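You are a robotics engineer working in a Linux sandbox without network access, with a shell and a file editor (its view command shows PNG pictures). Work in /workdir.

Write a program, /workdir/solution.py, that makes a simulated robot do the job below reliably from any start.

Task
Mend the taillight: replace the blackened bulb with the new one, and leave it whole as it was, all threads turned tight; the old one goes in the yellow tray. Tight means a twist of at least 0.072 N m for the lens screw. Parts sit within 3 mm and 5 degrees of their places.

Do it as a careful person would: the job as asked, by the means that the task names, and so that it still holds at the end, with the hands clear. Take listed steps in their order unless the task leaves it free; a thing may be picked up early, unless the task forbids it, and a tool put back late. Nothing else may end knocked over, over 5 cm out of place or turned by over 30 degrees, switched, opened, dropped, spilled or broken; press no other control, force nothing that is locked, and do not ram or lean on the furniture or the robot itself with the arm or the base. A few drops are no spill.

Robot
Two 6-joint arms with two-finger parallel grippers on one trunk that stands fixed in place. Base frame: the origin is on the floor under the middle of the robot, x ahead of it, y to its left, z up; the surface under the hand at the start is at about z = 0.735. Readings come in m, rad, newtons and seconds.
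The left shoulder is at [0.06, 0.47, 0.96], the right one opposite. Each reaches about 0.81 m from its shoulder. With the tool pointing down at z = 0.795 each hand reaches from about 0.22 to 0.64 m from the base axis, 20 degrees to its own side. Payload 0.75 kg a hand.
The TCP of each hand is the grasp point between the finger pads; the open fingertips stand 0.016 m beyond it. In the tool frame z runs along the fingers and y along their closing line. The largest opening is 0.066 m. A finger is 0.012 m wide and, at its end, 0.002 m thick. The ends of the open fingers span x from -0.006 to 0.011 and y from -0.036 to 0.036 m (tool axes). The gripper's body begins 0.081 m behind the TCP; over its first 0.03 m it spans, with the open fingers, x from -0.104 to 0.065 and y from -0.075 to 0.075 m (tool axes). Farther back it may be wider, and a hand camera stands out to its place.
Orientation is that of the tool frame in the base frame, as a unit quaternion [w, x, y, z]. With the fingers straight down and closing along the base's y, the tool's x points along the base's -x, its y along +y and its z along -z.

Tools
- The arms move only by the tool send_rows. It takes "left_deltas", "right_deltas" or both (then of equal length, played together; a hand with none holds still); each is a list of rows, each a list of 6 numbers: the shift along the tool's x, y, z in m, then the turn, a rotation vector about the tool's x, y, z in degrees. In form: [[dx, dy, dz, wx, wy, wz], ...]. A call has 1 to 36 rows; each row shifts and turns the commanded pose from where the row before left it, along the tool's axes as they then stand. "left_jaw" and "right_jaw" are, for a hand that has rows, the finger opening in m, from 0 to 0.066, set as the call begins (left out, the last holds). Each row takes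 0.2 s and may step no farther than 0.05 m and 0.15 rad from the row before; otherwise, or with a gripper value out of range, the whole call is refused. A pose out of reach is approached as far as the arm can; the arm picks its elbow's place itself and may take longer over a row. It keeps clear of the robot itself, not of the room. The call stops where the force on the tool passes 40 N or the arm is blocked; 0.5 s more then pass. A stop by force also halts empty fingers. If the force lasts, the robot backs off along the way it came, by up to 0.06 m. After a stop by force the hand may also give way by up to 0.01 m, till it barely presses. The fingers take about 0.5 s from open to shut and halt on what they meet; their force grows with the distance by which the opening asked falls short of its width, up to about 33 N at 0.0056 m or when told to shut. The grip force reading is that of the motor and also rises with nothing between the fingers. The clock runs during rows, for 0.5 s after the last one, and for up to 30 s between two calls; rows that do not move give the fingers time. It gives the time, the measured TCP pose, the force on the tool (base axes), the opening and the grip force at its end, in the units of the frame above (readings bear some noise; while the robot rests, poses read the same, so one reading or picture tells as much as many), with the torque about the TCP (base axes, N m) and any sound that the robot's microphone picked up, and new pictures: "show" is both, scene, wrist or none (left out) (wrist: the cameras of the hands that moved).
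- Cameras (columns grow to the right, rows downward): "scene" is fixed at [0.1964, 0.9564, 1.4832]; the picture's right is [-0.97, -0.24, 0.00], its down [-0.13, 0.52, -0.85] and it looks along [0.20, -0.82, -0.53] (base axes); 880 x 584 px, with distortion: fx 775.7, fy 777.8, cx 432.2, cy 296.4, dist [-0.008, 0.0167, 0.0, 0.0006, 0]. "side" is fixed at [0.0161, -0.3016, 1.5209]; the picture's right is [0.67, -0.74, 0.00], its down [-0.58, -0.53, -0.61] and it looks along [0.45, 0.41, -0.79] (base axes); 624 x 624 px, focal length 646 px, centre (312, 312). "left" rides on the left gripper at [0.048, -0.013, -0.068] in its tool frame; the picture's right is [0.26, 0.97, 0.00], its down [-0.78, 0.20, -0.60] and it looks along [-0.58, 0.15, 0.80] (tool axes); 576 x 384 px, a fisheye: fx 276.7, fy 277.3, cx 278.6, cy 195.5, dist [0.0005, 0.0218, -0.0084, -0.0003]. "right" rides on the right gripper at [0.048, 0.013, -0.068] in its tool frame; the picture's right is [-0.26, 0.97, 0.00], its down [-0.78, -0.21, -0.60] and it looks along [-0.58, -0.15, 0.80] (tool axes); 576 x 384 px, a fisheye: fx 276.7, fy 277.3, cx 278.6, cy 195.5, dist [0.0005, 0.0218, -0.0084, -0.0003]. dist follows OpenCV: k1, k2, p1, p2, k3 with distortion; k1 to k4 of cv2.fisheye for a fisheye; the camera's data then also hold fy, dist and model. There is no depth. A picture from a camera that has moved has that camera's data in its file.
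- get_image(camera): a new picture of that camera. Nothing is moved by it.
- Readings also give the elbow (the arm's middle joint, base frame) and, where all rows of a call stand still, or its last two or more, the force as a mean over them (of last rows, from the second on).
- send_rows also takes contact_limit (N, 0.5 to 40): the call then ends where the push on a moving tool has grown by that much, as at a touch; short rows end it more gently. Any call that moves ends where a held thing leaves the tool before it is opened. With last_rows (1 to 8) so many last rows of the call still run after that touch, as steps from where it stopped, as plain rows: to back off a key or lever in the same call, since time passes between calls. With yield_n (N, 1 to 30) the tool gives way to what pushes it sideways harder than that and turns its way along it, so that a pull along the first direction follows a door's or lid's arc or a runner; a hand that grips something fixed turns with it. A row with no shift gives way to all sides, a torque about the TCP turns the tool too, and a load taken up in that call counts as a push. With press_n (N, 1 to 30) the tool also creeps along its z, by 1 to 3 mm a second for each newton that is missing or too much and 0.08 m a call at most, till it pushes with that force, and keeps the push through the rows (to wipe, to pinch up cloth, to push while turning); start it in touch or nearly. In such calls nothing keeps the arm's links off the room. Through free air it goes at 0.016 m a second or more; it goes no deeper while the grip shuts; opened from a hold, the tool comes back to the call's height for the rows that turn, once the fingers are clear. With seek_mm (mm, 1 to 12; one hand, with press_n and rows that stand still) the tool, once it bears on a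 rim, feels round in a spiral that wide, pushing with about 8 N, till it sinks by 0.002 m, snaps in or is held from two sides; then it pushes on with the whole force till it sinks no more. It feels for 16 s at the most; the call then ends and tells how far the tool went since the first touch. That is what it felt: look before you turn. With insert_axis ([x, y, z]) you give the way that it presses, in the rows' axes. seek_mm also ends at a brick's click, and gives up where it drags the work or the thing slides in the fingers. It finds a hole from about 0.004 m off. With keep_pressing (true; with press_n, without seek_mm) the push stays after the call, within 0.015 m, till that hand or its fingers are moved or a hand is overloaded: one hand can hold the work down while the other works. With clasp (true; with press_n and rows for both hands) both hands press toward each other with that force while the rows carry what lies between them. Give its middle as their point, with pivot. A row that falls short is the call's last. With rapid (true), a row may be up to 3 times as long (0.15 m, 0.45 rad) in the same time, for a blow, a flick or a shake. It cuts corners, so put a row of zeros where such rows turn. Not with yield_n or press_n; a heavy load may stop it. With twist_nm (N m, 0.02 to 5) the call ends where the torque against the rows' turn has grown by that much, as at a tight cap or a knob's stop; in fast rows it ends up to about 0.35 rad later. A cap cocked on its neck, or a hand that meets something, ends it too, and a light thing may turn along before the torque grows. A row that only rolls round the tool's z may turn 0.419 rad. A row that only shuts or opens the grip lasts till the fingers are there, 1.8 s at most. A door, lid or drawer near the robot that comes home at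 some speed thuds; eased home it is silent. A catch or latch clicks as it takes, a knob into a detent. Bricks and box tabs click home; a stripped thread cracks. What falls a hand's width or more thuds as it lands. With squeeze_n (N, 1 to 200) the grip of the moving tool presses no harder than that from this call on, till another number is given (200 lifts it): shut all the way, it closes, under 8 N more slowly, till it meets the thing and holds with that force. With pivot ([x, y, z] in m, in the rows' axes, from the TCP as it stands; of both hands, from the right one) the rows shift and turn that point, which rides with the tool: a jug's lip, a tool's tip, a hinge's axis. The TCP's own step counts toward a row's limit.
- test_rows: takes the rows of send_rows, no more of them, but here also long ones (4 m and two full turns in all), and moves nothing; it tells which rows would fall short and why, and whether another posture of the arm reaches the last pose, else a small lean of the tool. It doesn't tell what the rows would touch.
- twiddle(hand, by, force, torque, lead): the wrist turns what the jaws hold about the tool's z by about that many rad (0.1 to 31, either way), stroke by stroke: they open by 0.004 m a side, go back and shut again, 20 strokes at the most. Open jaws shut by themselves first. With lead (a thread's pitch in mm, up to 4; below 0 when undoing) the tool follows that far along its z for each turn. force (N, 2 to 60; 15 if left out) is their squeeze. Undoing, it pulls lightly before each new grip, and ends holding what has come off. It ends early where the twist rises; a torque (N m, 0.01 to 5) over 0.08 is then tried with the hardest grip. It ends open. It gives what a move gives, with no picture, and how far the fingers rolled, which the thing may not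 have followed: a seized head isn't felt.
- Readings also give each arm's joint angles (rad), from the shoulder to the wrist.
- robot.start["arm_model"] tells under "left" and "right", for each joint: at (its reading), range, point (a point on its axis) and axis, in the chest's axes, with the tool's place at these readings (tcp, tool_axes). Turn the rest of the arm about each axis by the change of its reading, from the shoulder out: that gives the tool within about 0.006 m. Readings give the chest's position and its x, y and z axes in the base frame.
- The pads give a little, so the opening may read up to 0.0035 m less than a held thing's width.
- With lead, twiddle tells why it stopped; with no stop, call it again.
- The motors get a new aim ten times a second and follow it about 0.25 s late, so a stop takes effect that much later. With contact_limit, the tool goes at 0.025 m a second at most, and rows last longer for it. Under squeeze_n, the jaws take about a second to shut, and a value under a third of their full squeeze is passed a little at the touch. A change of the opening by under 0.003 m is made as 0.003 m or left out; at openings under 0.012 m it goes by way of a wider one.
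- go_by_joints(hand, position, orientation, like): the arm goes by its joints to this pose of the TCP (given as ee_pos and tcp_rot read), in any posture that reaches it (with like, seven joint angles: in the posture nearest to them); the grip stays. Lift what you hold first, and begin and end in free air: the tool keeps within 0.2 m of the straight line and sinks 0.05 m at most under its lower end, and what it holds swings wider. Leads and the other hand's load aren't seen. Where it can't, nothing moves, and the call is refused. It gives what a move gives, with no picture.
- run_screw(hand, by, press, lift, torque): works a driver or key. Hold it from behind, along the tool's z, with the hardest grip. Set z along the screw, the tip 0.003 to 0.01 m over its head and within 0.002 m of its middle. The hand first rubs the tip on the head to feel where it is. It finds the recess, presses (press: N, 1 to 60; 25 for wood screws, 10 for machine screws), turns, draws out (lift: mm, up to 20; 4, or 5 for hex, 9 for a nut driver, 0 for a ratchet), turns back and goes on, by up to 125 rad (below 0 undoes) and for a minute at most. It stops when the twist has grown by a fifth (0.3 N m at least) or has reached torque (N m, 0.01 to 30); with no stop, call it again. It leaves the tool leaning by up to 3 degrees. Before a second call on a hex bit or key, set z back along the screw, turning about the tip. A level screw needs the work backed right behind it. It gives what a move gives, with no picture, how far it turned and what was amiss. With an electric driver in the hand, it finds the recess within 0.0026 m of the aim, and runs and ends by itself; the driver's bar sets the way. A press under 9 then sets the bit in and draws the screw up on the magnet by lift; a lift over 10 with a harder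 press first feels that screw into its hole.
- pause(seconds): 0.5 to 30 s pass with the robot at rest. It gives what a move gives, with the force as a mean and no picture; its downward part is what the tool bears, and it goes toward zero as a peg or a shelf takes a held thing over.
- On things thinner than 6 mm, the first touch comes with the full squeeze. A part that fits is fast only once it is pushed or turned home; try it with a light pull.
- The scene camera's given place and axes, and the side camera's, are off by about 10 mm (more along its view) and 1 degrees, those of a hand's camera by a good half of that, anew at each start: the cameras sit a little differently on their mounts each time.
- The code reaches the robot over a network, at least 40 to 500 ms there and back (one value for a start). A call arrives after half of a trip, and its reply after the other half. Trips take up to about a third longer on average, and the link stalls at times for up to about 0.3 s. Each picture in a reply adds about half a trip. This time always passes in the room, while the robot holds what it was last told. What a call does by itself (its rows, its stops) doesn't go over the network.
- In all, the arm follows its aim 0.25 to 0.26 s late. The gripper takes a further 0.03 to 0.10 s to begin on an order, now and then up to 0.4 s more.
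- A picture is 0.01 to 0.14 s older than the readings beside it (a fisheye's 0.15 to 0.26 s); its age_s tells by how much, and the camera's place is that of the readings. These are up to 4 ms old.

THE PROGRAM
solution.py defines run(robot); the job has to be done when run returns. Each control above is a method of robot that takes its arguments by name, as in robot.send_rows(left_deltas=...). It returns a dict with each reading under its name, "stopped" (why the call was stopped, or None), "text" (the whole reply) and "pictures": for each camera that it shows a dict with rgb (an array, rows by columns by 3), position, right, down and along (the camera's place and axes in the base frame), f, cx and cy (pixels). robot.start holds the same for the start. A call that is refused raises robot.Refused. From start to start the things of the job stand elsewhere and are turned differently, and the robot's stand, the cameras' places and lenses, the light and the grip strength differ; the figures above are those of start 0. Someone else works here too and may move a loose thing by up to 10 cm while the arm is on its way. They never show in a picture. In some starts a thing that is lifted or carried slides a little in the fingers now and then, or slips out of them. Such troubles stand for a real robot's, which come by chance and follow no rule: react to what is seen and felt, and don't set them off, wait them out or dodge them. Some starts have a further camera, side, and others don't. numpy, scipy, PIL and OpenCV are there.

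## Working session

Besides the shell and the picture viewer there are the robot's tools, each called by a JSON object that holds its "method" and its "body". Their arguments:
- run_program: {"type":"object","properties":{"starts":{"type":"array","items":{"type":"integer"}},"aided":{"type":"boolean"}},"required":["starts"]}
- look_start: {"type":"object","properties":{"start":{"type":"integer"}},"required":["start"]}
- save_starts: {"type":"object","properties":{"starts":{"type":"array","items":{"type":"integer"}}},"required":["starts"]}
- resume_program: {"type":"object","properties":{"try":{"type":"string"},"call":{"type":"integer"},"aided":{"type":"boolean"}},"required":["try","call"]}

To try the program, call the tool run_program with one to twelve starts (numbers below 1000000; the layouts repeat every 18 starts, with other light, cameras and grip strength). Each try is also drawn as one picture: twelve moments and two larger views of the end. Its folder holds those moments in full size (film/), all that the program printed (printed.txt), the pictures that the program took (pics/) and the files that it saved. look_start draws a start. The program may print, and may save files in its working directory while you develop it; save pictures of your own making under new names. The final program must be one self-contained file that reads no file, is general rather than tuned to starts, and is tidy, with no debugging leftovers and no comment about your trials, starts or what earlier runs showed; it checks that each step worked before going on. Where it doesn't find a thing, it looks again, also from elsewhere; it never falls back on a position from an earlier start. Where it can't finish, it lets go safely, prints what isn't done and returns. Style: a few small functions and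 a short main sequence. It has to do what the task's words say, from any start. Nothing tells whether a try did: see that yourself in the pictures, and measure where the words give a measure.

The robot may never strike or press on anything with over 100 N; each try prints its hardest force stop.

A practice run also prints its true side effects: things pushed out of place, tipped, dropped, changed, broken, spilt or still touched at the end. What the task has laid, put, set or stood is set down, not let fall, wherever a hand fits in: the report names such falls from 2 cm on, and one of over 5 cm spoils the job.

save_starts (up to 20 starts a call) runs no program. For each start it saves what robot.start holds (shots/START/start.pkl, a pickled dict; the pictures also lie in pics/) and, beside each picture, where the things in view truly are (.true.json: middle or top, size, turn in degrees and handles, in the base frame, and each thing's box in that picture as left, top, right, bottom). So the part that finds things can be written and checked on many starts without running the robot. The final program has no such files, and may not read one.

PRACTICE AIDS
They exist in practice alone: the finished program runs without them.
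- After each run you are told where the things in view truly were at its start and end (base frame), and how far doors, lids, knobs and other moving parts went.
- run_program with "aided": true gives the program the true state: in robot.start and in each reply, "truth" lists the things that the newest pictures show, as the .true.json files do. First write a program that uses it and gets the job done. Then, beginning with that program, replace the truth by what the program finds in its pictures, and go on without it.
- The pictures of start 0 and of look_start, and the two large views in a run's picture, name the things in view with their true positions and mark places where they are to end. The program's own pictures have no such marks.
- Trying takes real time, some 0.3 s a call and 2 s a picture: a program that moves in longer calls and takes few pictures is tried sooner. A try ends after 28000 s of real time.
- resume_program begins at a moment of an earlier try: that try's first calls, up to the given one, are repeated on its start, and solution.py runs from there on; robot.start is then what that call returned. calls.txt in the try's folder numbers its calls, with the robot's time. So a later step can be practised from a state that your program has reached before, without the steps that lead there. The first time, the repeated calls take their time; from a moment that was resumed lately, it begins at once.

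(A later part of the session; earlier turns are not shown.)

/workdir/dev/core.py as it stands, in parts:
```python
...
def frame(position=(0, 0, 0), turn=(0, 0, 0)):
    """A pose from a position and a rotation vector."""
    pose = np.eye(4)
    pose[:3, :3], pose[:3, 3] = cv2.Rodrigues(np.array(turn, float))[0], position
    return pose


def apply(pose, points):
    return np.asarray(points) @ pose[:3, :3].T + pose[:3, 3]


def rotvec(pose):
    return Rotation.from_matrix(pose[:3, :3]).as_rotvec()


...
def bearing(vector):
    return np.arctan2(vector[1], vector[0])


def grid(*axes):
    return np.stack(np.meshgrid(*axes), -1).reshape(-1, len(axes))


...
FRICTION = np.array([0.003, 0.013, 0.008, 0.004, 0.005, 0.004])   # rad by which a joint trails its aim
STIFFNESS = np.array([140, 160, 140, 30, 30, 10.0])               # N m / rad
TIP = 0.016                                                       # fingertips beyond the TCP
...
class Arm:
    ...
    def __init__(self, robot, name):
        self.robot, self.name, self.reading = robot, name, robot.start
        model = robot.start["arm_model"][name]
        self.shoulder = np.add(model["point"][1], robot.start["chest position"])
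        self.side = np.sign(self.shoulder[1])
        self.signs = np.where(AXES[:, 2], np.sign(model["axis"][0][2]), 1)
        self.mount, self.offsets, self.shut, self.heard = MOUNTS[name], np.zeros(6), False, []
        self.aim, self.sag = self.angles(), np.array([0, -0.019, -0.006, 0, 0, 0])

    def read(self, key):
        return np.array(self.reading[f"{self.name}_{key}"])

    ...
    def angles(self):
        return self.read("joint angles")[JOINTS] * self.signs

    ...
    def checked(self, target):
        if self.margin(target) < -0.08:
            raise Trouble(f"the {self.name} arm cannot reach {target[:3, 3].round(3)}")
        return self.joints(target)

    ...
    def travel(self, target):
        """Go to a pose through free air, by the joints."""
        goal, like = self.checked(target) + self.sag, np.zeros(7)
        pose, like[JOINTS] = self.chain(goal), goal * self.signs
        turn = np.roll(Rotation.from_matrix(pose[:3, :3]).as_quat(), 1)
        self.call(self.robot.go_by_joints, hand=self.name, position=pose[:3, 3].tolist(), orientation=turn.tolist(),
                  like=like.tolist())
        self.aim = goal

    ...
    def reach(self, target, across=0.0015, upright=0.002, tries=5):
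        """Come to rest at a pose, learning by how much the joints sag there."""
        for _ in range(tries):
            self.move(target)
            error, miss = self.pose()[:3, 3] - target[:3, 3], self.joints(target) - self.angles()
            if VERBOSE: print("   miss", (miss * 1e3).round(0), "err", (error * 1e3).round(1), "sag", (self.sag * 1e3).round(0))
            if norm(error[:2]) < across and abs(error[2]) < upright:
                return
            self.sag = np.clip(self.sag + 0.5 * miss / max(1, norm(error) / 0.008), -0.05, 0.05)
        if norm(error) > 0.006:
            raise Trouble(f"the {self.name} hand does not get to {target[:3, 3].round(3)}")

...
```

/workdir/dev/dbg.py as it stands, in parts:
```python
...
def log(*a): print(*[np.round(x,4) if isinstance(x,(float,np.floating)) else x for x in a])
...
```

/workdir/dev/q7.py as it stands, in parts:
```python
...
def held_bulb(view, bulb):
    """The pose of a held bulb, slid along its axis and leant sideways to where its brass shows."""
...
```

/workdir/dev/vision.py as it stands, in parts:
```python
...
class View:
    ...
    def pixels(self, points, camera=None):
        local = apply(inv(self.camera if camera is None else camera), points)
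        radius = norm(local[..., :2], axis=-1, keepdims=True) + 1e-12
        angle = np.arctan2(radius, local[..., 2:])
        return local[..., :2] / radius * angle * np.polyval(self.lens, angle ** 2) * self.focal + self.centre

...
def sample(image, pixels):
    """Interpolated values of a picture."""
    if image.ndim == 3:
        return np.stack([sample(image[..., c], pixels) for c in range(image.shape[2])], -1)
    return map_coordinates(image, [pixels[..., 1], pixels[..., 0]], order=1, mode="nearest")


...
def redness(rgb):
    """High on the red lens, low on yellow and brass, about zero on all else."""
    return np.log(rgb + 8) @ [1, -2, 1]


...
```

```bash
cd /workdir/dev; cat dbg.py t9.py t13.py q7.py mk.sh off.py mock.py
```

```text
import pickle, sys
np.set_printoptions(precision=4,suppress=True,linewidth=200)
LOG=[]; _look=Arm.look; STATES={}; B=[]; TRIES=2; CALLS=[0]
def look(self):
    v=_look(self); p=dict(self.reading['pictures'][self.name]); p['rgb']=cv2.imencode('.png',p['rgb'])[1]
    f=sys._getframe(1); tags=[]
    while f: tags.append(f.f_code.co_name); f=f.f_back
    LOG.append(dict(h=self.name,p=p,q=v.joints,tool=v.tool,mount=self.mount,offsets=self.offsets.copy(),truth=self.reading.get('truth'),t=self.reading['clock'],gap=v.gap,tag=tags[:7],light=getattr(B[0],'light',None))); return v
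Arm.look=look
def log(*a): print(*[np.round(x,4) if isinstance(x,(float,np.floating)) else x for x in a])
def state(): return dict(arms={x.name:{k:(v.copy() if hasattr(v,'copy') else v) for k,v in x.__dict__.items() if k not in('robot','reading')} for x in B[0].arms},bench={k:v for k,v in B[0].__dict__.items() if k!='arms'})
def _rec(f):
    def g(self,*a,**k):
        try: return f(self,*a,**k)
        finally: STATES[self.reading['clock']]=state()
    return g
Arm.send=_rec(Arm.send); Arm.travel=_rec(Arm.travel)
_attempt=attempt
def attempt(step,bench,*a):
    STATES[max(arm.reading['clock'] for arm in bench.arms)]=state(); return _attempt(step,bench,*a)
def save(): pickle.dump(dict(log=LOG,states=STATES,**state()),open('log.pkl','wb'))
def begin(robot,run=None):
    bench=SimpleNamespace(arms=[Arm(robot,'left'),Arm(robot,'right')],home=None); B.append(bench)
    if run:
        S=pickle.load(open(f'/workdir/runs/{run}/log.pkl','rb'))['states']; t=robot.start['clock']; k=min(S,key=lambda k:abs(k-t)); print('resumed',t,k)
        for a in bench.arms: a.__dict__.update(S[k]['arms'][a.name])
        bench.__dict__.update(S[k]['bench'])
    return bench
def things(a,*names):
    d={}
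    if 'truth' not in a.reading: return ''
    for c in(a.name,):
        for t in a.robot.get_image(camera=c).get('truth') or []:
            if 'centre' in t and any(n in t['name'] for n in names): d[t['name'],tuple(t['centre'])]=(t['name'][:12],t['centre'],t.get('yaw'),t.get('tilt'))
    return list(d.values())
def st(a,tag=''):
    print(tag,a.name[0],'t',a.reading['clock'],a.pose()[:3,3],'F',a.read('ft_force'),'gap',a.read('finger_gap'),[l for l in a.reading['text'].split('\n') if not l.startswith(('left','right','chest','clock'))] or '')
VERBOSE=False
def truth(a): return (a.robot.get_image(camera=a.name).get('truth') or []) if 'truth' in a.robot.start else []
def screw_truth(a,t=None):
    t=t or a.reading.get('truth') or []; p=a.pose()[:2,3]
    s=[x for x in t if x['name']=='lens screw' and norm(np.array(x['centre'][:2])-p)<0.05]; l=[x for x in t if 'red tail' in x['name']]
    return (s[0]['centre'][2],int((s[0]['yaw']-l[0]['yaw']+180)%360-180)) if s and l else ''
def log_stroke(a,limit,rate,eased):
    print(('!' if not 0.005<a.gap()<0.01 else ('S%.0f:'%np.degrees(a.aim[5]-eased[5]) if 'torque' in a.reading['stopped'] else 'F') if a.reading['stopped'] else 't' if limit else '.')+(str(screw_truth(a,truth(a))[1:]).strip('(,)')+' ' if rate<0.2 else ''),end='')
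def bulb_truth(a,tag,held,bench):
    t={x['name']:x for x in truth(a)}; b,o=t.get('new bulb'),t.get('taillight body'); e=(a.pose()@held-bench.light@SEAT)[:3,3]
    print(' ',tag,a.reading['clock'],'est',(e*1e3).round(1),'F',a.read('ft_force'),a.gap(),b and (b['centre'],b['yaw'],b['tilt']),o and (o['centre'],o['yaw']))
def side_look(left,bench):
    for heading in(-0.45,-0.7):
        try: left.travel(down(apply(bench.light,-0.02*Z),heading,0.85)@frame([0.015,0,-0.1])); left.look(); return
        except Trouble as e: print(e)
_call=Arm.call
def call(self,*a,**k):
    try: return _call(self,*a,**k)
    finally:
        for l in self.reading['text'].split('\n'):
            if any(w in l.lower() for w in('sound','heard','click','crack','thud','microph')): print('[',self.reading['clock'],l[:90],']')
Arm.call=call

def lift_truth(bench,*tag):
    L,R=bench.arms; t=truth(R)+truth(L); o=sorted({(x['name'][-4:],*[round(c*1e3) for c in x['centre']],x['tilt']) for x in t if any(n in x['name'] for n in('lens','body'))})
    print(' ',*tag,'FL',L.read('ft_force'),'FR',R.read('ft_force'),'zR %.1f'%(R.pose()[2,3]*1e3),R.gap(),o)
def experiment(bench,held): pass
def PINCH_PUSH(): return 21
def run(robot):
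    bench=begin(robot)
    try:
        attempt(get_ready, bench)
        open_light(bench)
        attempt(discard_bulb, bench)
        attempt(fit_bulb, bench)
        try: attempt(press_bulb, bench)
        except Trouble as e: print('TROUBLE',e)
        close_light(bench)
        for arm in bench.arms: park(arm)
    except Trouble as e: print('TROUBLE',e)
    finally: save()
def PINCH_PUSH(): return 0 if B[0].spot[1,3]>0.02 else 21
def refit(bench,R):
    v=R.look(); f,share=fit([v],BODY,search(v,BODY,bench.light,0.004,0.035),0.004,0.002); d=(f-bench.light)[:2,3]*1e3
    if share>0.4: bench.light=level(f,TOP)
    return 'body %.2f %s'%(share,d.round(1))
def experiment(bench,held):
    L,R=bench.arms
    def one(kind,off):
        R.reach(frame(0.011*Z)@seating(R,bench.light,held),0.002,0.003); b=refit(bench,R)
        target=seating(R,bench.light,held); trial=frame([off[0]*1e-3,off[1]*1e-3,0])@target
        R.reach(frame(0.011*Z)@trial,0.0007,0.002,6); p0=(R.pose()-target)[:3,3]*1e3; txt=''
        if kind=='peck': R.move(frame(0.004*Z)@trial); R.press(3)
        elif kind=='sway': feel_in(R,trial)
        else:
            try: R.send([R.aim]*2,press_n=5,seek_mm=5,insert_axis=(-R.chain(R.aim)[2,:3]).tolist())
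            except Trouble as e: txt=str(e)
            txt+=str([l for l in R.reading['text'].split('\n') if not l.startswith(('left','right','chest','clock'))])[:260]; R.aim=R.angles()+R.sag
        p1=(R.pose()-target)[:3,3]*1e3; print(kind,off,b,'from',p0.round(1),'to',p1.round(1),'IN' if p1[2]<4.2 else '--',R.read('ft_force')[2],txt)
        if 'snap' in R.heard: return True
        R.go(R.angles()+R.sag,0.03); R.rise(0.018)
        if kind=='seek': R.travel(frame(0.025*Z)@target)
    for kind,offs in(('peck',[(0,0),(1.5,0),(-1.5,0),(0,1.5),(0,-1.5)]),('sway',[(0,0),(2.5,0),(-2.5,0),(0,2.5),(0,-2.5),(-2,-2),(2,2)]),('seek',[(2.5,0),(-2,2),(0,-3)])):
        for off in offs:
            if one(kind,off): raise Trouble('snapped in experiment')
        bulb_truth(R,kind,held,bench)
    R.reach(frame(0.011*Z)@seating(R,bench.light,held),0.002,0.003); refit(bench,R)
from off import *
def held_bulb(view, bulb):
    """The pose of a held bulb, slid along its axis and leant sideways to where its brass shows."""
    bulb = bulb @ frame(turn=bearing(apply(inv(bulb), view.camera[:3, 3])) * Z)
    plane = grid([0], np.arange(-0.01, 0.0101, 0.0005), np.arange(0.01, 0.0311, 0.001))
    radius = np.interp(plane[:, 2], [0.0125, 0.0135, 0.0195, 0.0205, 0.027, 0.029], [-0.001, 0.0072, 0.0072, 0.005, 0.005, -0.001])
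    inside, brass = np.clip((radius - np.abs(plane[:, 1])) / 0.0005, -1, 1), np.clip(-redness(view.rgb) / 0.1 - 2, -1, 1)
    poses = [bulb @ frame(slide * Z, lean * X) for slide, lean in grid(np.arange(-0.006, 0.0061, 0.0005), np.arange(-0.3, 0.301, 0.01))]
    sc=[inside @ sample(brass, view.pixels(apply(pose, plane)))/len(plane) for pose in poses]; b=poses[np.argmax(sc)]; d=inv(bulb)@b
    return b,'slide %.1f lean %.1f score %.2f'%(d[2,3]*1e3,np.degrees(rotvec(d)[0]),max(sc)),plane[np.abs(inside)<0.6]
ims=[]; old=[]
for run in ['051_start%d'%s for s in(108,100,103,109)]+['052_start%d'%s for s in(105,103,115,110)]:
    V,z=views(run,pick=lambda i,l:l['tag'][0]=='fit_bulb' or 'lies_in_tray' in l['tag'])
    W=[v for v in V if v.l['tag'][0]=='fit_bulb']
    for v in W[:1 if run<'052' else 4]:
        b,txt,P=held_bulb(v,down(apply(v.tool,PINCH))); print(run,round(v.l['t']),txt,'edge est %.1f'%np.degrees(np.arccos(-leaning(v,down(apply(v.tool,PINCH)))[2,2])))
        if v is W[0]: ims.append(draw(v,apply(b,P),scale=3,crop=(apply(b,0.01*Z),(300,400))))
    v=V[0]; t=[x for x in v.l['truth'] if 'blackened' in x['name']]
    old.append(draw(v,scale=3,crop=(np.array(t[0]['centre']),(300,400))))
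mont(ims+old,8,0.8)
#!/bin/bash
cd /workdir/dev; cat $(for f in "$@"; do echo $f.py; done) > ../solution.py; python3 -m py_compile ../solution.py
import sys,pickle,types; sys.path.insert(0,'/workdir/dev')
for f in('core','vision','steps'): exec(open(f'/workdir/dev/{f}.py').read())
from mont import mont
np.set_printoptions(precision=4,suppress=True,linewidth=200)
def log(*a): print(*a)
def arms(s=0):
    rob=types.SimpleNamespace(start=pickle.load(open(f'/workdir/shots/{s}/start.pkl','rb'))); return {h:Arm(rob,h) for h in('left','right')}
def views(run,final=False,pick=None):
    z=pickle.load(open(f'/workdir/runs/{run}/log.pkl','rb')); V=[]; A=arms()
    for i,l in enumerate(z['log']):
        if pick is not None and not pick(i,l): continue
        a=A[l['h']]; src=z['arms'][l['h']] if final else l; a.mount,a.offsets=src['mount'],src['offsets']; l['p']['rgb']=cv2.imdecode(l['p']['rgb'],1)
        q=np.zeros(7); q[JOINTS]=l['q']*a.signs; a.reading={a.name+'_joint angles':q,a.name+'_finger_gap':l['gap']}; v=View(l['p'],a); v.l=l; v.i=i; V.append(v)
    return V,z
def draw(v,*Ps,scale=2,crop=None,mask=False,gamma=0.7):
    im=(255*(v.l['p']['rgb'][:,:,::-1]/255.)**gamma).astype(np.uint8)
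    if mask: im[...,1][v.clear==0]//=2
    im=cv2.resize(im,None,fx=scale,fy=scale,interpolation=cv2.INTER_CUBIC); cols=[(0,255,0),(255,0,255),(255,255,0),(0,255,255),(255,128,0)]
    for k,P in enumerate(Ps):
        for u in v.pixels(np.reshape(P,(-1,3))):
            if np.all(np.abs(u)<5000): cv2.circle(im,tuple(int(round(a)) for a in ((u+0.5)*scale-0.5)*16),18,cols[k%5],-1,cv2.LINE_AA,4)
    if crop is not None:
        c=(v.pixels(crop[0])*scale).astype(int); w,h=crop[1]; c=np.clip(c,0,np.array(im.shape[1::-1])-1); im=np.pad(im,((h,h),(w,w),(0,0)))[c[1]+h//2:c[1]+h//2+h,c[0]+w//2:c[0]+w//2+w]
    return im
def top(m): return np.ascontiguousarray(np.swapaxes(m,0,1)[::-1,::-1])
import sys,pickle,types,io,contextlib,traceback
for f in('core','vision','steps'): exec(open(f'/workdir/dev/{f}.py').read())
from plan import things as TH
np.set_printoptions(precision=3,suppress=True,linewidth=200)
TRIES=1; VERBOSE=False
def log(*a): pass
def st(*a): pass
def things(*a): return ''
screw_truth=log_stroke=bulb_truth=side_look=lift_truth=experiment=things
def PINCH_PUSH(): return 21
def leaning(v,b): return b
W={}
def setq(a,q):
    r=dict(a.reading); j=np.zeros(7); j[JOINTS]=q*a.signs; r[a.name+'_joint angles']=j; r['clock']=W['t']; r['stopped']=W.pop('stop',None); a.reading=r
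_send=Arm.send
def call(a,control,**k):
    rows=k.get(a.name+'_deltas')
    if 'twist_nm' in k: W['stop']='torque'
    if rows:
        for r in rows:
            roll=norm(r[:5])<1e-6
            assert norm(r[:3])<=0.05 and np.radians(norm(r[3:]))<=(0.419 if roll else 0.15),('row',r)
        W['t']+=0.2*len(rows)+0.75
    else: W['t']+=2.3
Arm.call=call
def send(a,path,jaw=None,**o):
    _send(a,path,jaw,**o); setq(a,a.aim-a.sag)
    if jaw is not None:
        fs=[f.name for f in traceback.extract_stack()]
        a.reading[a.name+'_finger_gap']=jaw or (0.008 if 'strokes' in fs else WIDTH if 'take_lens' in fs else 0.022)
Arm.send=send
_travel=Arm.travel
def travel(a,t): _travel(a,t); setq(a,a.aim-a.sag)
Arm.travel=travel
def look(a): a.send([a.aim]*2); return types.SimpleNamespace(tool=a.pose(),rgb=np.ones((2,2,3)))
Arm.look=look
def P(t,z): return frame([*t['centre'][:2],z],np.radians(t['yaw'])*Z)
def calibrate(a,g):
    W['t']+=60; a.travel(down([0.3,0.1*a.side,0.9])); return P(T['red tail lens'],TOP)
def measure_lens(a,g): close_views(a,g[:3,3]); return level(g)
def measure_body(a,g): return g,close_views(a,g[:3,3]-0.02*Z)
def fit(v,s,p,**k): return p,1
def survey(a,pts):
    list(islice(vantages(a,pts),len(pts)+2))
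    board=under(P(T['taillight parts board'],0),0.275,0.135); table=~under(P(T['taillight parts board'],0),0.285,0.145)&(MAP[...,0]>0.2)&(MAP[...,0]<0.5)
    for n,t in T.items():
        if n in('yellow tray','orange cross screwdriver','new bulb'): board&=~under(P(t,0),t['size'][0]/2+0.012,t['size'][1]/2+0.012)
    b=P(T['taillight parts board'],0); board&=apply(inv(b),MAP)[...,0]<0.05
    return board,table
def disc(*a): return Z,1
def search(v,s,p,*a): return p
def see_tray(v): return None
def socket_is_empty(a,b):
    measure_body(alone(b,a),b.light); W['e']=W.get('e',0)+1; return W['e']==2
def crossing(v,r):
    W['n']=W.get('n',0)+1; p=sys._getframe(1).f_locals['point']; fs=[f.name for f in traceback.extract_stack()]
    return p+(-0.002+[0.004,0][(W['n']+('tighten_screw' in fs))%2])*Z,0
def find_tray(a,g): next(vantages(a,[[0.38,0.17]])); return np.r_[T['yellow tray']['centre'][:2],0.749]
STUBS={0:140,2:15,3:-145,5:15,7:-110,9:-90,11:-92,13:0,14:15,15:125,16:147,17:135,1:-20,6:-135}
def find_bulb(a):
    g=np.r_[T['new bulb']['centre'][:2],BOARD+GLASS]; close_views(a,g,rolls=(-1.5,0.3,2.1)); h=np.radians(STUBS.get(S,0))
    return frame(g)@swing(Z,np.array([np.cos(h)*.978,np.sin(h)*.978,-.208]))
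def begin(robot): return SimpleNamespace(arms=[Arm(robot,'left'),Arm(robot,'right')],home=None)
def save(): pass
exec(open(f'/workdir/dev/{sys.argv[1]}.py').read())
for S in map(int,sys.argv[2:]) if sys.argv[2:] else range(18):
    T=TH(S); W.clear(); W['t']=0
    rob=types.SimpleNamespace(start=pickle.load(open(f'/workdir/shots/{S}/start.pkl','rb')),send_rows=None,go_by_joints=None,Refused=KeyError)
    o=io.StringIO()
    try:
        with contextlib.redirect_stdout(o): run(rob)
    except Exception: traceback.print_exc()
    L=o.getvalue().split('\n'); print(S,round(W['t']),[l for l in L if l.startswith(('spot','TROUBLE','Not')) or ': the' in l], T['new bulb']['yaw'],T['new bulb']['tilt'])
    if sys.argv[2:]: print([l for l in L if l.startswith('==')])
```

```bash
cd /workdir/dev; cp steps.py steps_v4.py; cp core.py core_v2.py; cp vision.py vision_v2.py
python3 - <<'E'
import re
def sub(f,a,b,n=1):
    s=open(f).read(); assert s.count(a)>=1,(f,a); assert n==0 or s.count(a)==n,(f,a,s.count(a)); open(f,'w').write(s.replace(a,b))
# 1 sag
sub('core.py','STIFFNESS =','SAG = np.array([0, -0.019, -0.006, 0, 0, 0])                      # rad by which its aim makes up for the weight\nSTIFFNESS =')
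sub('core.py','self.aim, self.sag = self.angles(), np.array([0, -0.019, -0.006, 0, 0, 0])','self.aim, self.sag = self.angles(), SAG')
sub('core.py','goal, like = self.checked(target) + self.sag, np.zeros(7)','goal, like = self.checked(target) + SAG, np.zeros(7)')
sub('core.py','''                  like=like.tolist())
        self.aim = goal''','''                  like=like.tolist())
        self.aim, self.sag = goal, SAG''')
sub('core.py','np.clip(self.sag + 0.5 * miss / max(1, norm(error) / 0.008), -0.05, 0.05)','np.clip(self.sag + 0.5 * miss / max(1, norm(error) / 0.008), SAG - 0.02, SAG + 0.02)')
# held bulb
s=open('vision.py').read(); s=s[:s.index('def leaning')]+'''def held_bulb(view, bulb):
    """The pose of a held bulb, slid along its axis and leant sideways to where its brass shows; or None."""
    bulb = bulb @ frame(turn=bearing(apply(inv(bulb), view.camera[:3, 3])) * Z)
    plane = grid([0], np.arange(-0.01, 0.0101, 0.0005), np.arange(0.011, 0.0321, 0.001))
    radius = np.interp(plane[:, 2], [0.0135, 0.0145, 0.0205, 0.0215, 0.028, 0.03], [-0.001, 0.0072, 0.0072, 0.005, 0.005, -0.001])
    inside, brass = np.clip((radius - np.abs(plane[:, 1])) / 0.0005, -1, 1), np.clip(-redness(view.rgb) / 0.1 - 2, -1, 1)
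    poses = [bulb @ frame(slide * Z, lean * X) for slide, lean in grid(np.arange(-0.008, 0.0081, 0.0005), np.arange(-0.4, 0.401, 0.01))]
    scores = [np.mean(inside * sample(brass, view.pixels(apply(pose, plane)))) for pose in poses]
    log("held", max(scores), (inv(bulb) @ poses[np.argmax(scores)])[2, 3] * 1e3, np.degrees(rotvec(inv(bulb) @ poses[np.argmax(scores)])[0]))
    return poses[np.argmax(scores)] if max(scores) > 0.45 else None
'''
open('vision.py','w').write(s)
E
grep -n "in hand\|^pre\|^lens\|^set\|^==\|TROUBLE\|: the" ../runs/052_start105/printed.txt | head -70
```

```text
1:== get_ready 0.0
6:== carry 111.6
7:lens right 0.7748 [ 0.3944 -0.0313  0.7942] -66.556 [0.4297 0.2458]
8:pre right 0.6957 [ 0.1831 -0.1432 -0.7149] 0.1235
10:set [ 0.2561  0.2719 -1.5882] 0.0553
11:lens left 0.7973 [ 0.3112 -0.0349  0.7932] -90.3507 [-0.2232  1.1206]
12:== undo_screw 160.1
13:lens right 0.7935 [ 0.3112 -0.035   0.7938] -89.997 [0.2046 0.3598]
14:pre right 0.8864 [ 0.4923  0.9468 -1.6795] -0.9381
18:== carry 331.1
19:lens left 0.8188 [ 0.3119 -0.0355  0.7942] -90.4868 [ 0.0325 -0.0401]
20:pre left 0.9412 [-0.186  -0.1773 -0.3362] -0.0467
22:set [0.1002 1.0333 1.1561] 0.0553
23:lens left 0.8639 [ 0.3107 -0.0361  0.7931] 89.786 [0.2582 0.6049]
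24:== undo_screw 386.5
25:lens right 0.8129 [ 0.3111 -0.0363  0.7928] 90.5566 [-0.3014 -0.0381]
26:pre right 0.875 [ 1.1447  0.6621 -2.0959] -1.1103
30:== take_off_lens 566.1
31:lens left 0.8188 [ 0.3119 -0.0362  0.7932] 89.6169 [-0.1696  0.8402]
32:pre right 0.5341 [-0.0056 -3.7486  1.9255] -2.0283
33:take_off_lens: the lens is not where it was
34:== take_off_lens 605.2
35:lens left 0.7651 [ 0.3117 -0.0365  0.7936] 89.712 [-0.1538  1.1887]
36:pre right 0.875 [ 1.5551  0.2123 -0.0712] -0.0443
38:pre left 0.95 [ 0.179  -1.1403 -0.8262] 1.0241
43:set [ 3.5791 -0.3117 -0.0086] 0.0551
44:lens left 0.8591 [0.3397 0.3774 0.7772] -90.1402 [0.0327 0.292 ]
45:== discard_bulb 705.3
50:discard_bulb: the left hand does not get to [0.302 0.006 0.812]
51:== discard_bulb 780.6
60:set [ 0.3266  0.4233 -0.3026] 0.0217
62:== fit_bulb 882.9
103:fit_bulb: the new bulb is not in the socket
104:== fit_bulb 1334.4
130:fit_bulb: the right arm cannot reach [ 0.273 -0.064  0.794]
131:TROUBLE fit_bulb
```

```bash
cd /workdir; cat runs/051_start108/printed.txt | cut -c1-220 | head -120
```

```text
== get_ready 0.0
calibrate left 0.9472 [ 1.5104  2.4608 -2.4075] [-0.      0.0562  0.3767  2.1842 -2.1576  1.747 ] [1.1354 0.381  0.5624 0.6361 0.5736 0.4627 0.4613 0.4032] [ 0.4585 -0.0323] -110.9376
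calibrate right 0.9662 [-2.7045 -2.6035  2.6006] [ 0.      0.1087  0.1197 -2.7973 -1.4841 -0.5731] [0.7314 0.8593 0.2134 0.5667 0.3961 0.3526 0.247 ] [ 0.4587 -0.0455] -112.3744
align [-0.8566  1.0365]
spot [0.356 0.026] -90.0
== carry 126.6
lens right 0.8662 [ 0.451  -0.0385  0.7931] -111.4096 [-0.382   0.1594]
pre right 0.8143 [ 0.0754  0.4585 -0.6981] 0.0509
take right 0.0552
set [-0.0772 -0.3235 -1.0707] 0.0552
lens left 0.8428 [0.3555 0.026  0.7933] -90.4474 [0.6511 0.7793]
== undo_screw 181.4
lens right 0.8089 [0.3559 0.0255 0.7945] -90.0097 [1.1177 0.7758]
pre right 0.8636 [ 0.2192  0.6815 -0.189 ] -0.4824
take right 0.055
head [-0.4842 -0.4056 -0.8383] 0.1348 [0.653  0.6465 0.4917] (0.787, 0)
.................head [ 0.1702 -2.1364  3.4742] 0.4571 [0.5841 0.6539 0.5142] (0.792, 61)
== carry 372.1
lens left 0.6646 [0.3573 0.0238 0.7947] -89.8924 [2.1336 0.2881]
pre left 1.0 [-0.1614 -0.2259 -0.9956] 0.0939
take left 0.0552
set [-0.3863  1.2069 -2.7431] 0.0552
lens left 0.8247 [0.3558 0.0282 0.7937] 90.1645 [0.3615 1.0971]
== undo_screw 431.0
lens right 0.7677 [0.3556 0.0268 0.794 ] 90.9356 [ 0.859  -0.1844]
pre right 0.8636 [ 0.5353  0.5808 -0.5815] -0.5003
take right 0.055
head [ 0.5967  0.5995 -1.9164] 0.3701 [0.6539 0.7108 0.4785] (0.787, 0)
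.................head [ 1.5845 -2.5591  2.9592] 0.284 [0.6147 0.6687 0.4931] (0.792, 47)
== take_off_lens 621.5
lens left 0.8 [0.3576 0.0265 0.7935] 89.9534 [-0.2195  1.6697]
pre left 0.9054 [-0.0942  0.0123  0.1523] 0.1043
take left 0.0552
set [ 0.5483 -0.5342 -0.2341] 0.0552
lens left 0.8424 [0.3026 0.3482 0.7765] -90.2023 [0.5621 0.5849]
== discard_bulb 699.9
body left 0.8 [0.3571 0.0285 0.7937] 90.045 [0.1055 0.489 ]
socket [0.2338 0.1984]
body right 0.7368 [0.3572 0.0272 0.7948] 90.4976 [0.778  0.0228]
take left 0.0216
[ 758.3 heard: pop ]
pull 8 [ 4.1683 -6.6963 15.4022] [ 0.7 -1.7 -3.9] 0.0216 [ 2.   2.8 19.2]
pull 12 [  5.7322 -12.2764  27.8943] [ 0.  -1.6 -4.5] 0.0216 [ 1.4  2.8 26.9]
tray [0.443  0.1715 0.749 ] (array([0.4467, 0.1723, 0.749 ]), np.True_)
set [-0.9335 -0.5908 -1.0188] 0.0216
in tray [0.757  0.6443]
== fit_bulb 808.3
body right 0.6743 [0.3573 0.0271 0.7939] 90.485 [ 0.2015 -0.385 ]
socket [0.9238 0.7961]
bulb [ 0.3512 -0.1566  0.7551] 0.2439 [0.7251 0.7571 0.7844] [-0.5447  0.8137 -0.2029] 0.8297
grasp 0 0.9
down [0.4484 0.515  1.0843]
take right 0.0216
  high 871.1 est [-0.4 -0.8 31.6] F [-2.7 -1.4 -0.7] 0.0216 ([0.354, 0.026, 0.804], -90.0, 0) ([0.36, 0.028, 0.767], 90.0)
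  over 874.9 est [ 0.2 -0.2 13.2] F [-0.1 -0.6  0. ] 0.0216 ([0.355, 0.027, 0.786], -91.0, 1) ([0.36, 0.028, 0.767], 90.0)
  down 883.8 est [-0.   0.6  0.8] F [1.  1.9 6. ] 0.0216 ([0.354, 0.028, 0.774], -91.0, 0) ([0.361, 0.028, 0.767], 90.0)
[ 885.7 heard: snap ]
  10 885.7 est [ 0.4  0.4 -0.2] F [ 0.3  0.7 15.9] 0.0216 ([0.354, 0.028, 0.773], -91.0, 0) ([0.361, 0.028, 0.767], 90.0)
  17 887.4 est [ 0.3  0.5 -0.7] F [ 0.8  4.1 28. ] 0.0216 ([0.354, 0.028, 0.773], -91.0, 0) ([0.361, 0.028, 0.767], 90.0)
  24 889.2 est [ -2.5  -7.8 -16.8] F [ 1.4  3.7 32.7] 0.0176 ([0.351, 0.022, 0.773], -91.0, 0) ([0.358, 0.022, 0.767], 91.0)
  let go 897.5 est [-2.8 -8.6 42.1] F [-1.5 -0.6 -0.5] 0.0334 ([0.352, 0.022, 0.773], -91.0, 0) ([0.358, 0.022, 0.767], 90.0)
body right 0.8355 [0.3548 0.0213 0.7945] 90.4641 [0.5235 0.0025]
socket [-0.0916 -0.0896]
== put_on_lens 914.0
body left 0.6667 [0.3552 0.0219 0.794 ] 90.0847 [0.3116 0.3402]
lens left 0.816 [0.3025 0.348  0.7784] -90.4014 [2.5222 1.6649]
pre left 0.8493 [ 0.2245  0.3866 -2.3035] 0.2693
take left 0.0552
in hand 0.9833 [-0.32    0.12    0.0137] [-0.1697 -0.3898  0.0046]
set [-0.8998  0.0825 -1.4582] 0.0552
lens left 0.8896 [0.3554 0.0219 0.7939] -89.7725 [0.4167 1.0082]
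== tighten_screw 986.9
lens right 0.8323 [0.3546 0.0204 0.7935] 90.8899 [0.0169 0.3071]
pre right 0.8295 [ 0.3288  0.4424 -0.6787] -0.4764
take right 0.055
head [-0.5496  1.095   3.0243] 0.2666 [0.6218 0.6419 0.4771] (0.792, 29)
ttttShead [-0.8588 -0.2853  1.9183] 0.351 [0.6603 0.6477 0.4757] (0.79, 88)
ttttttttttShead [-1.1803  1.4581 -0.8529] 0.6004 [0.6355 0.656  0.4973] (0.787, 7)
.4 S3 .4 !3 head [ 0.948   0.9737 -1.3958] 0.3898 [0.6233 0.6317 0.4909] (0.787, 3)
.1 S0 .-3 S-3 .-5 == carry 1292.1
lens left 0.8766 [0.3516 0.028  0.7937] 89.1094 [1.1215 1.3572]
pre left 0.7703 [ 0.1616  0.0401 -1.6609] 0.296
take left 0.0552
set [ 0.2504  0.4725 -0.2008] 0.0552
lens left 0.7843 [0.3574 0.0276 0.7941] -89.7702 [1.1289 0.4453]
== tighten_screw 1353.9
lens right 0.7419 [0.3564 0.0271 0.7942] -89.3547 [0.477  0.1552]
pre right 0.8636 [ 0.8981 -0.2505 -0.9354] -0.4231
take right 0.055
head [0.4982 0.6587 3.8246] 0.1766 [0.6459 0.6452 0.5072] (0.792, 62)
tShead [-1.3309  1.0805  3.0129] 0.0907 [0.6507 0.6122 0.4908] (0.791, -137)
tttShead [-1.1294  0.9718  2.1109] 0.465 [0.644  0.6146 0.4681] (0.79, 41)
tttttttttShead [-0.736   1.1457 -1.367 ] 0.4536 [0.6466 0.6675 0.4599] (0.787, 57)
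.38 S36 .30 S28 .28 == carry 1633.0
lens right 0.758 [0.3551 0.0333 0.7945] -89.8893 [ 1.2525 -0.1279]
pre right 0.7143 [-0.8945  1.428  -0.4102] 0.5631
take right 0.0552
set [-1.8766 -0.8236 -0.996 ] 0.0552
lens right 0.8831 [ 0.4497 -0.0401  0.7939] -111.5516 [-0.0646 -0.5285]
```

```bash
cd /workdir; ls runs/051_start108 runs/051_start108/film | head -40; grep -h "head\|==" runs/051_start10[09]/printed.txt | cut -c1-200 | tail -42; cat dev/t11.py
```

```text
runs/051_start108:
calls.txt
film
film.png
log.pkl
pics
printed.txt
solution.py

runs/051_start108/film:
00_0s.png
01_45s.png
02_93s.png
03_149s.png
04_233s.png
05_364s.png
06_592s.png
07_732s.png
08_909s.png
09_1118s.png
10_1379s.png
11_1695s.png
ttShead [-1.0506  1.0792  3.3882] 0.3715 [0.7091 0.6613 0.3923] (0.79, -88)
tttttttttShead [-0.6717  2.3947  0.0313] 0.2107 [0.7086 0.6564 0.4012] (0.787, 18)
.13 S12 .1 t-2 .-3 head [-0.854   0.617  -0.0036] 0.6024 [0.7169 0.6965 0.3916] (0.787, -3)
.-4 S-5 .-6 t-8 .-9 == carry 1638.8
== get_ready 0.0
== carry 108.9
== undo_screw 151.8
head [ 0.292   0.2696 -1.8979] 0.4308 [0.6511 0.7693 0.3302] (0.787, 0)
.................head [ 2.6238 -0.0739  3.1576] 0.4399 [0.5996 0.7371 0.3432] (0.792, -50)
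== carry 321.0
== undo_screw 371.2
head [ 1.1533  0.3903 -0.6921] 0.1651 [0.6626 0.7642 0.3319] (0.787, 0)
.................head [1.5349 0.5086 3.3117] 0.2155 [0.6156 0.7381 0.3252] (0.792, -56)
== take_off_lens 540.3
== discard_bulb 605.8
== fit_bulb 708.2
== fit_bulb 797.6
== put_on_lens 807.1
== tighten_screw 887.3
head [0.5186 0.4685 3.3257] 0.2558 [0.6676 0.7364 0.3101] (0.792, -149)
Shead [-0.8553  1.7699  3.6955] 0.1649 [0.6586 0.7339 0.3213] (0.792, 124)
Shead [-4.2078  2.5374  2.6768] 0.0782 [0.6714 0.7817 0.2858] (0.791, -12)
Shead [-3.7345  2.9378  2.314 ] 0.5377 [0.655  0.7653 0.2913] (0.791, -131)
Shead [-4.2066  2.0055  2.2375] 0.0303 [0.671  0.7759 0.2971] (0.791, 96)
Shead [-3.0212  2.2186  1.7917] 0.3356 [0.69   0.7718 0.3037] (0.79, -19)
Shead [-3.6894  2.6742  1.6663] 0.2149 [0.7137 0.7916 0.2676] (0.79, -149)
tttShead [-0.8143  2.2378  0.6382] 0.1981 [0.6565 0.7567 0.3088] (0.789, -2)
.-60 t-120 .-178 t125 .67 head [-0.6796 -0.0076  1.3391] 0.1727 [0.6768 0.7779 0.3163] (0.788, 68)
ttttShead [ 0.1692  1.8218 -1.3604] 0.2657 [0.6673 0.7366 0.321 ] (0.787, -135)
.-155 S-156 .-166 S-169 .-173 == carry 1276.2
== tighten_screw 1341.0
head [ 1.4453 -0.5174  2.7011] 0.1714 [0.6708 0.7083 0.327 ] (0.792, -36)
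Shead [-3.835   2.8228  3.4599] 0.0445 [0.689  0.7482 0.28  ] (0.791, -165)
Shead [-0.1362  0.4014  3.5449] 0.1345 [0.6675 0.7453 0.3051] (0.791, 147)
Shead [-2.3156  1.4404  2.9269] 0.2012 [0.6726 0.778  0.2984] (0.791, 50)
Shead [-2.2002  1.69    3.314 ] 0.2949 [0.6532 0.7847 0.3033] (0.791, -32)
Shead [-1.8702  1.2041  2.7589] 0.1361 [0.6536 0.7444 0.295 ] (0.791, -93)
Shead [-2.8306  1.3023  2.2346] 0.1581 [0.6959 0.78   0.2842] (0.791, 156)
Shead [-1.0235  1.2678  1.9117] 0.3029 [0.6597 0.744  0.3075] (0.79, 85)
tttttttttttt!head [ 5.4345 -0.5877 -2.4761] 0.326 [0.5842 0.7031 0.4096] (0.787, -74)
.-75 S-77 !-76 head [ 0.0138  0.8685 -1.4963] 0.149 [0.6809 0.7499 0.3243] (0.787, -76)
.-77 S-77 .-78 S-80 .-81 == carry 1733.2
def tr(a):
    t=a.reading.get('truth') or []; s=[x for x in t if x['name']=='lens screw' and x['centre'][1]>0.05]; l=[x for x in t if 'red tail' in x['name']]
    return (s[0]['centre'],s[0]['yaw'],s[0]['tilt']) if s else None, l[0]['yaw'] if l else None
def strokes(arm,head,start,end,n,ecc,look=True):
    target = upright(arm, np.r_[head[:2], TOP + TIP], start) @ frame(-ecc * X)
    arm.roll_to(start, jaw=0.018)
    arm.reach(frame(0.004 * Z) @ target, 0.001, 0.002, 6)
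    roll = np.outer(np.linspace(0, end - start, int(abs(end - start) / 0.41) + 2), np.eye(6)[5])
    lifted, pressed, eased = (arm.loaded(force, arm.joints(target) + arm.sag) for force in (-3.5, 8, 2))
    arm.send([pressed] * 2)
    for k in range(n):
        arm.send([pressed]*4,0,squeeze_n=200); a=(apply(inv(arm.pose()),head)*1e3).round(1); g0=arm.gap()
        if look and k<2: arm.look()
        stop=''
        try: arm.send([*(eased + roll)])
        except Trouble as e: stop=str(e)[22:60]
        b=(apply(inv(arm.pose()),head)*1e3).round(1); lag=arm.aim[5]-arm.angles()[5]; g=arm.gap(); mz=arm.read('moment')[2]
        if look or stop: arm.look()
        print(k,a,b,g0,g,'lag %.0f Mz %.2f'%(lag*1e3,mz),tr(arm),stop)
        if stop: arm.grip(0.018); arm.go(np.r_[lifted[:5],arm.aim[5]]); arm.roll_to(lifted[5]); arm.send([pressed]*2)
        else: arm.send([lifted + roll[-1]] * 3 + [*(lifted + roll[::-1])] + [pressed] * 2, 0.018)
    release(arm)
def run(robot):
    bench=begin(robot,'047_start7'); L,R=bench.arms; lens=across(bench.light)
    try:
        L.sag=np.array([0, -0.019, -0.006, 0, 0, 0])
        for ecc in (0.0015,0.0,0.003):
            head,stroke=find_head(L,lens); print('ecc',ecc); strokes(L,head,*stroke[::-1],3,ecc)
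        head,stroke=find_head(L,lens); strokes(L,head,*stroke,13,0.001)
        head,stroke=find_head(L,lens); strokes(L,head,*stroke,9,0.001)
        find_head(L,lens)
    except Trouble as e: print('TROUBLE',e)
    finally: save()
```

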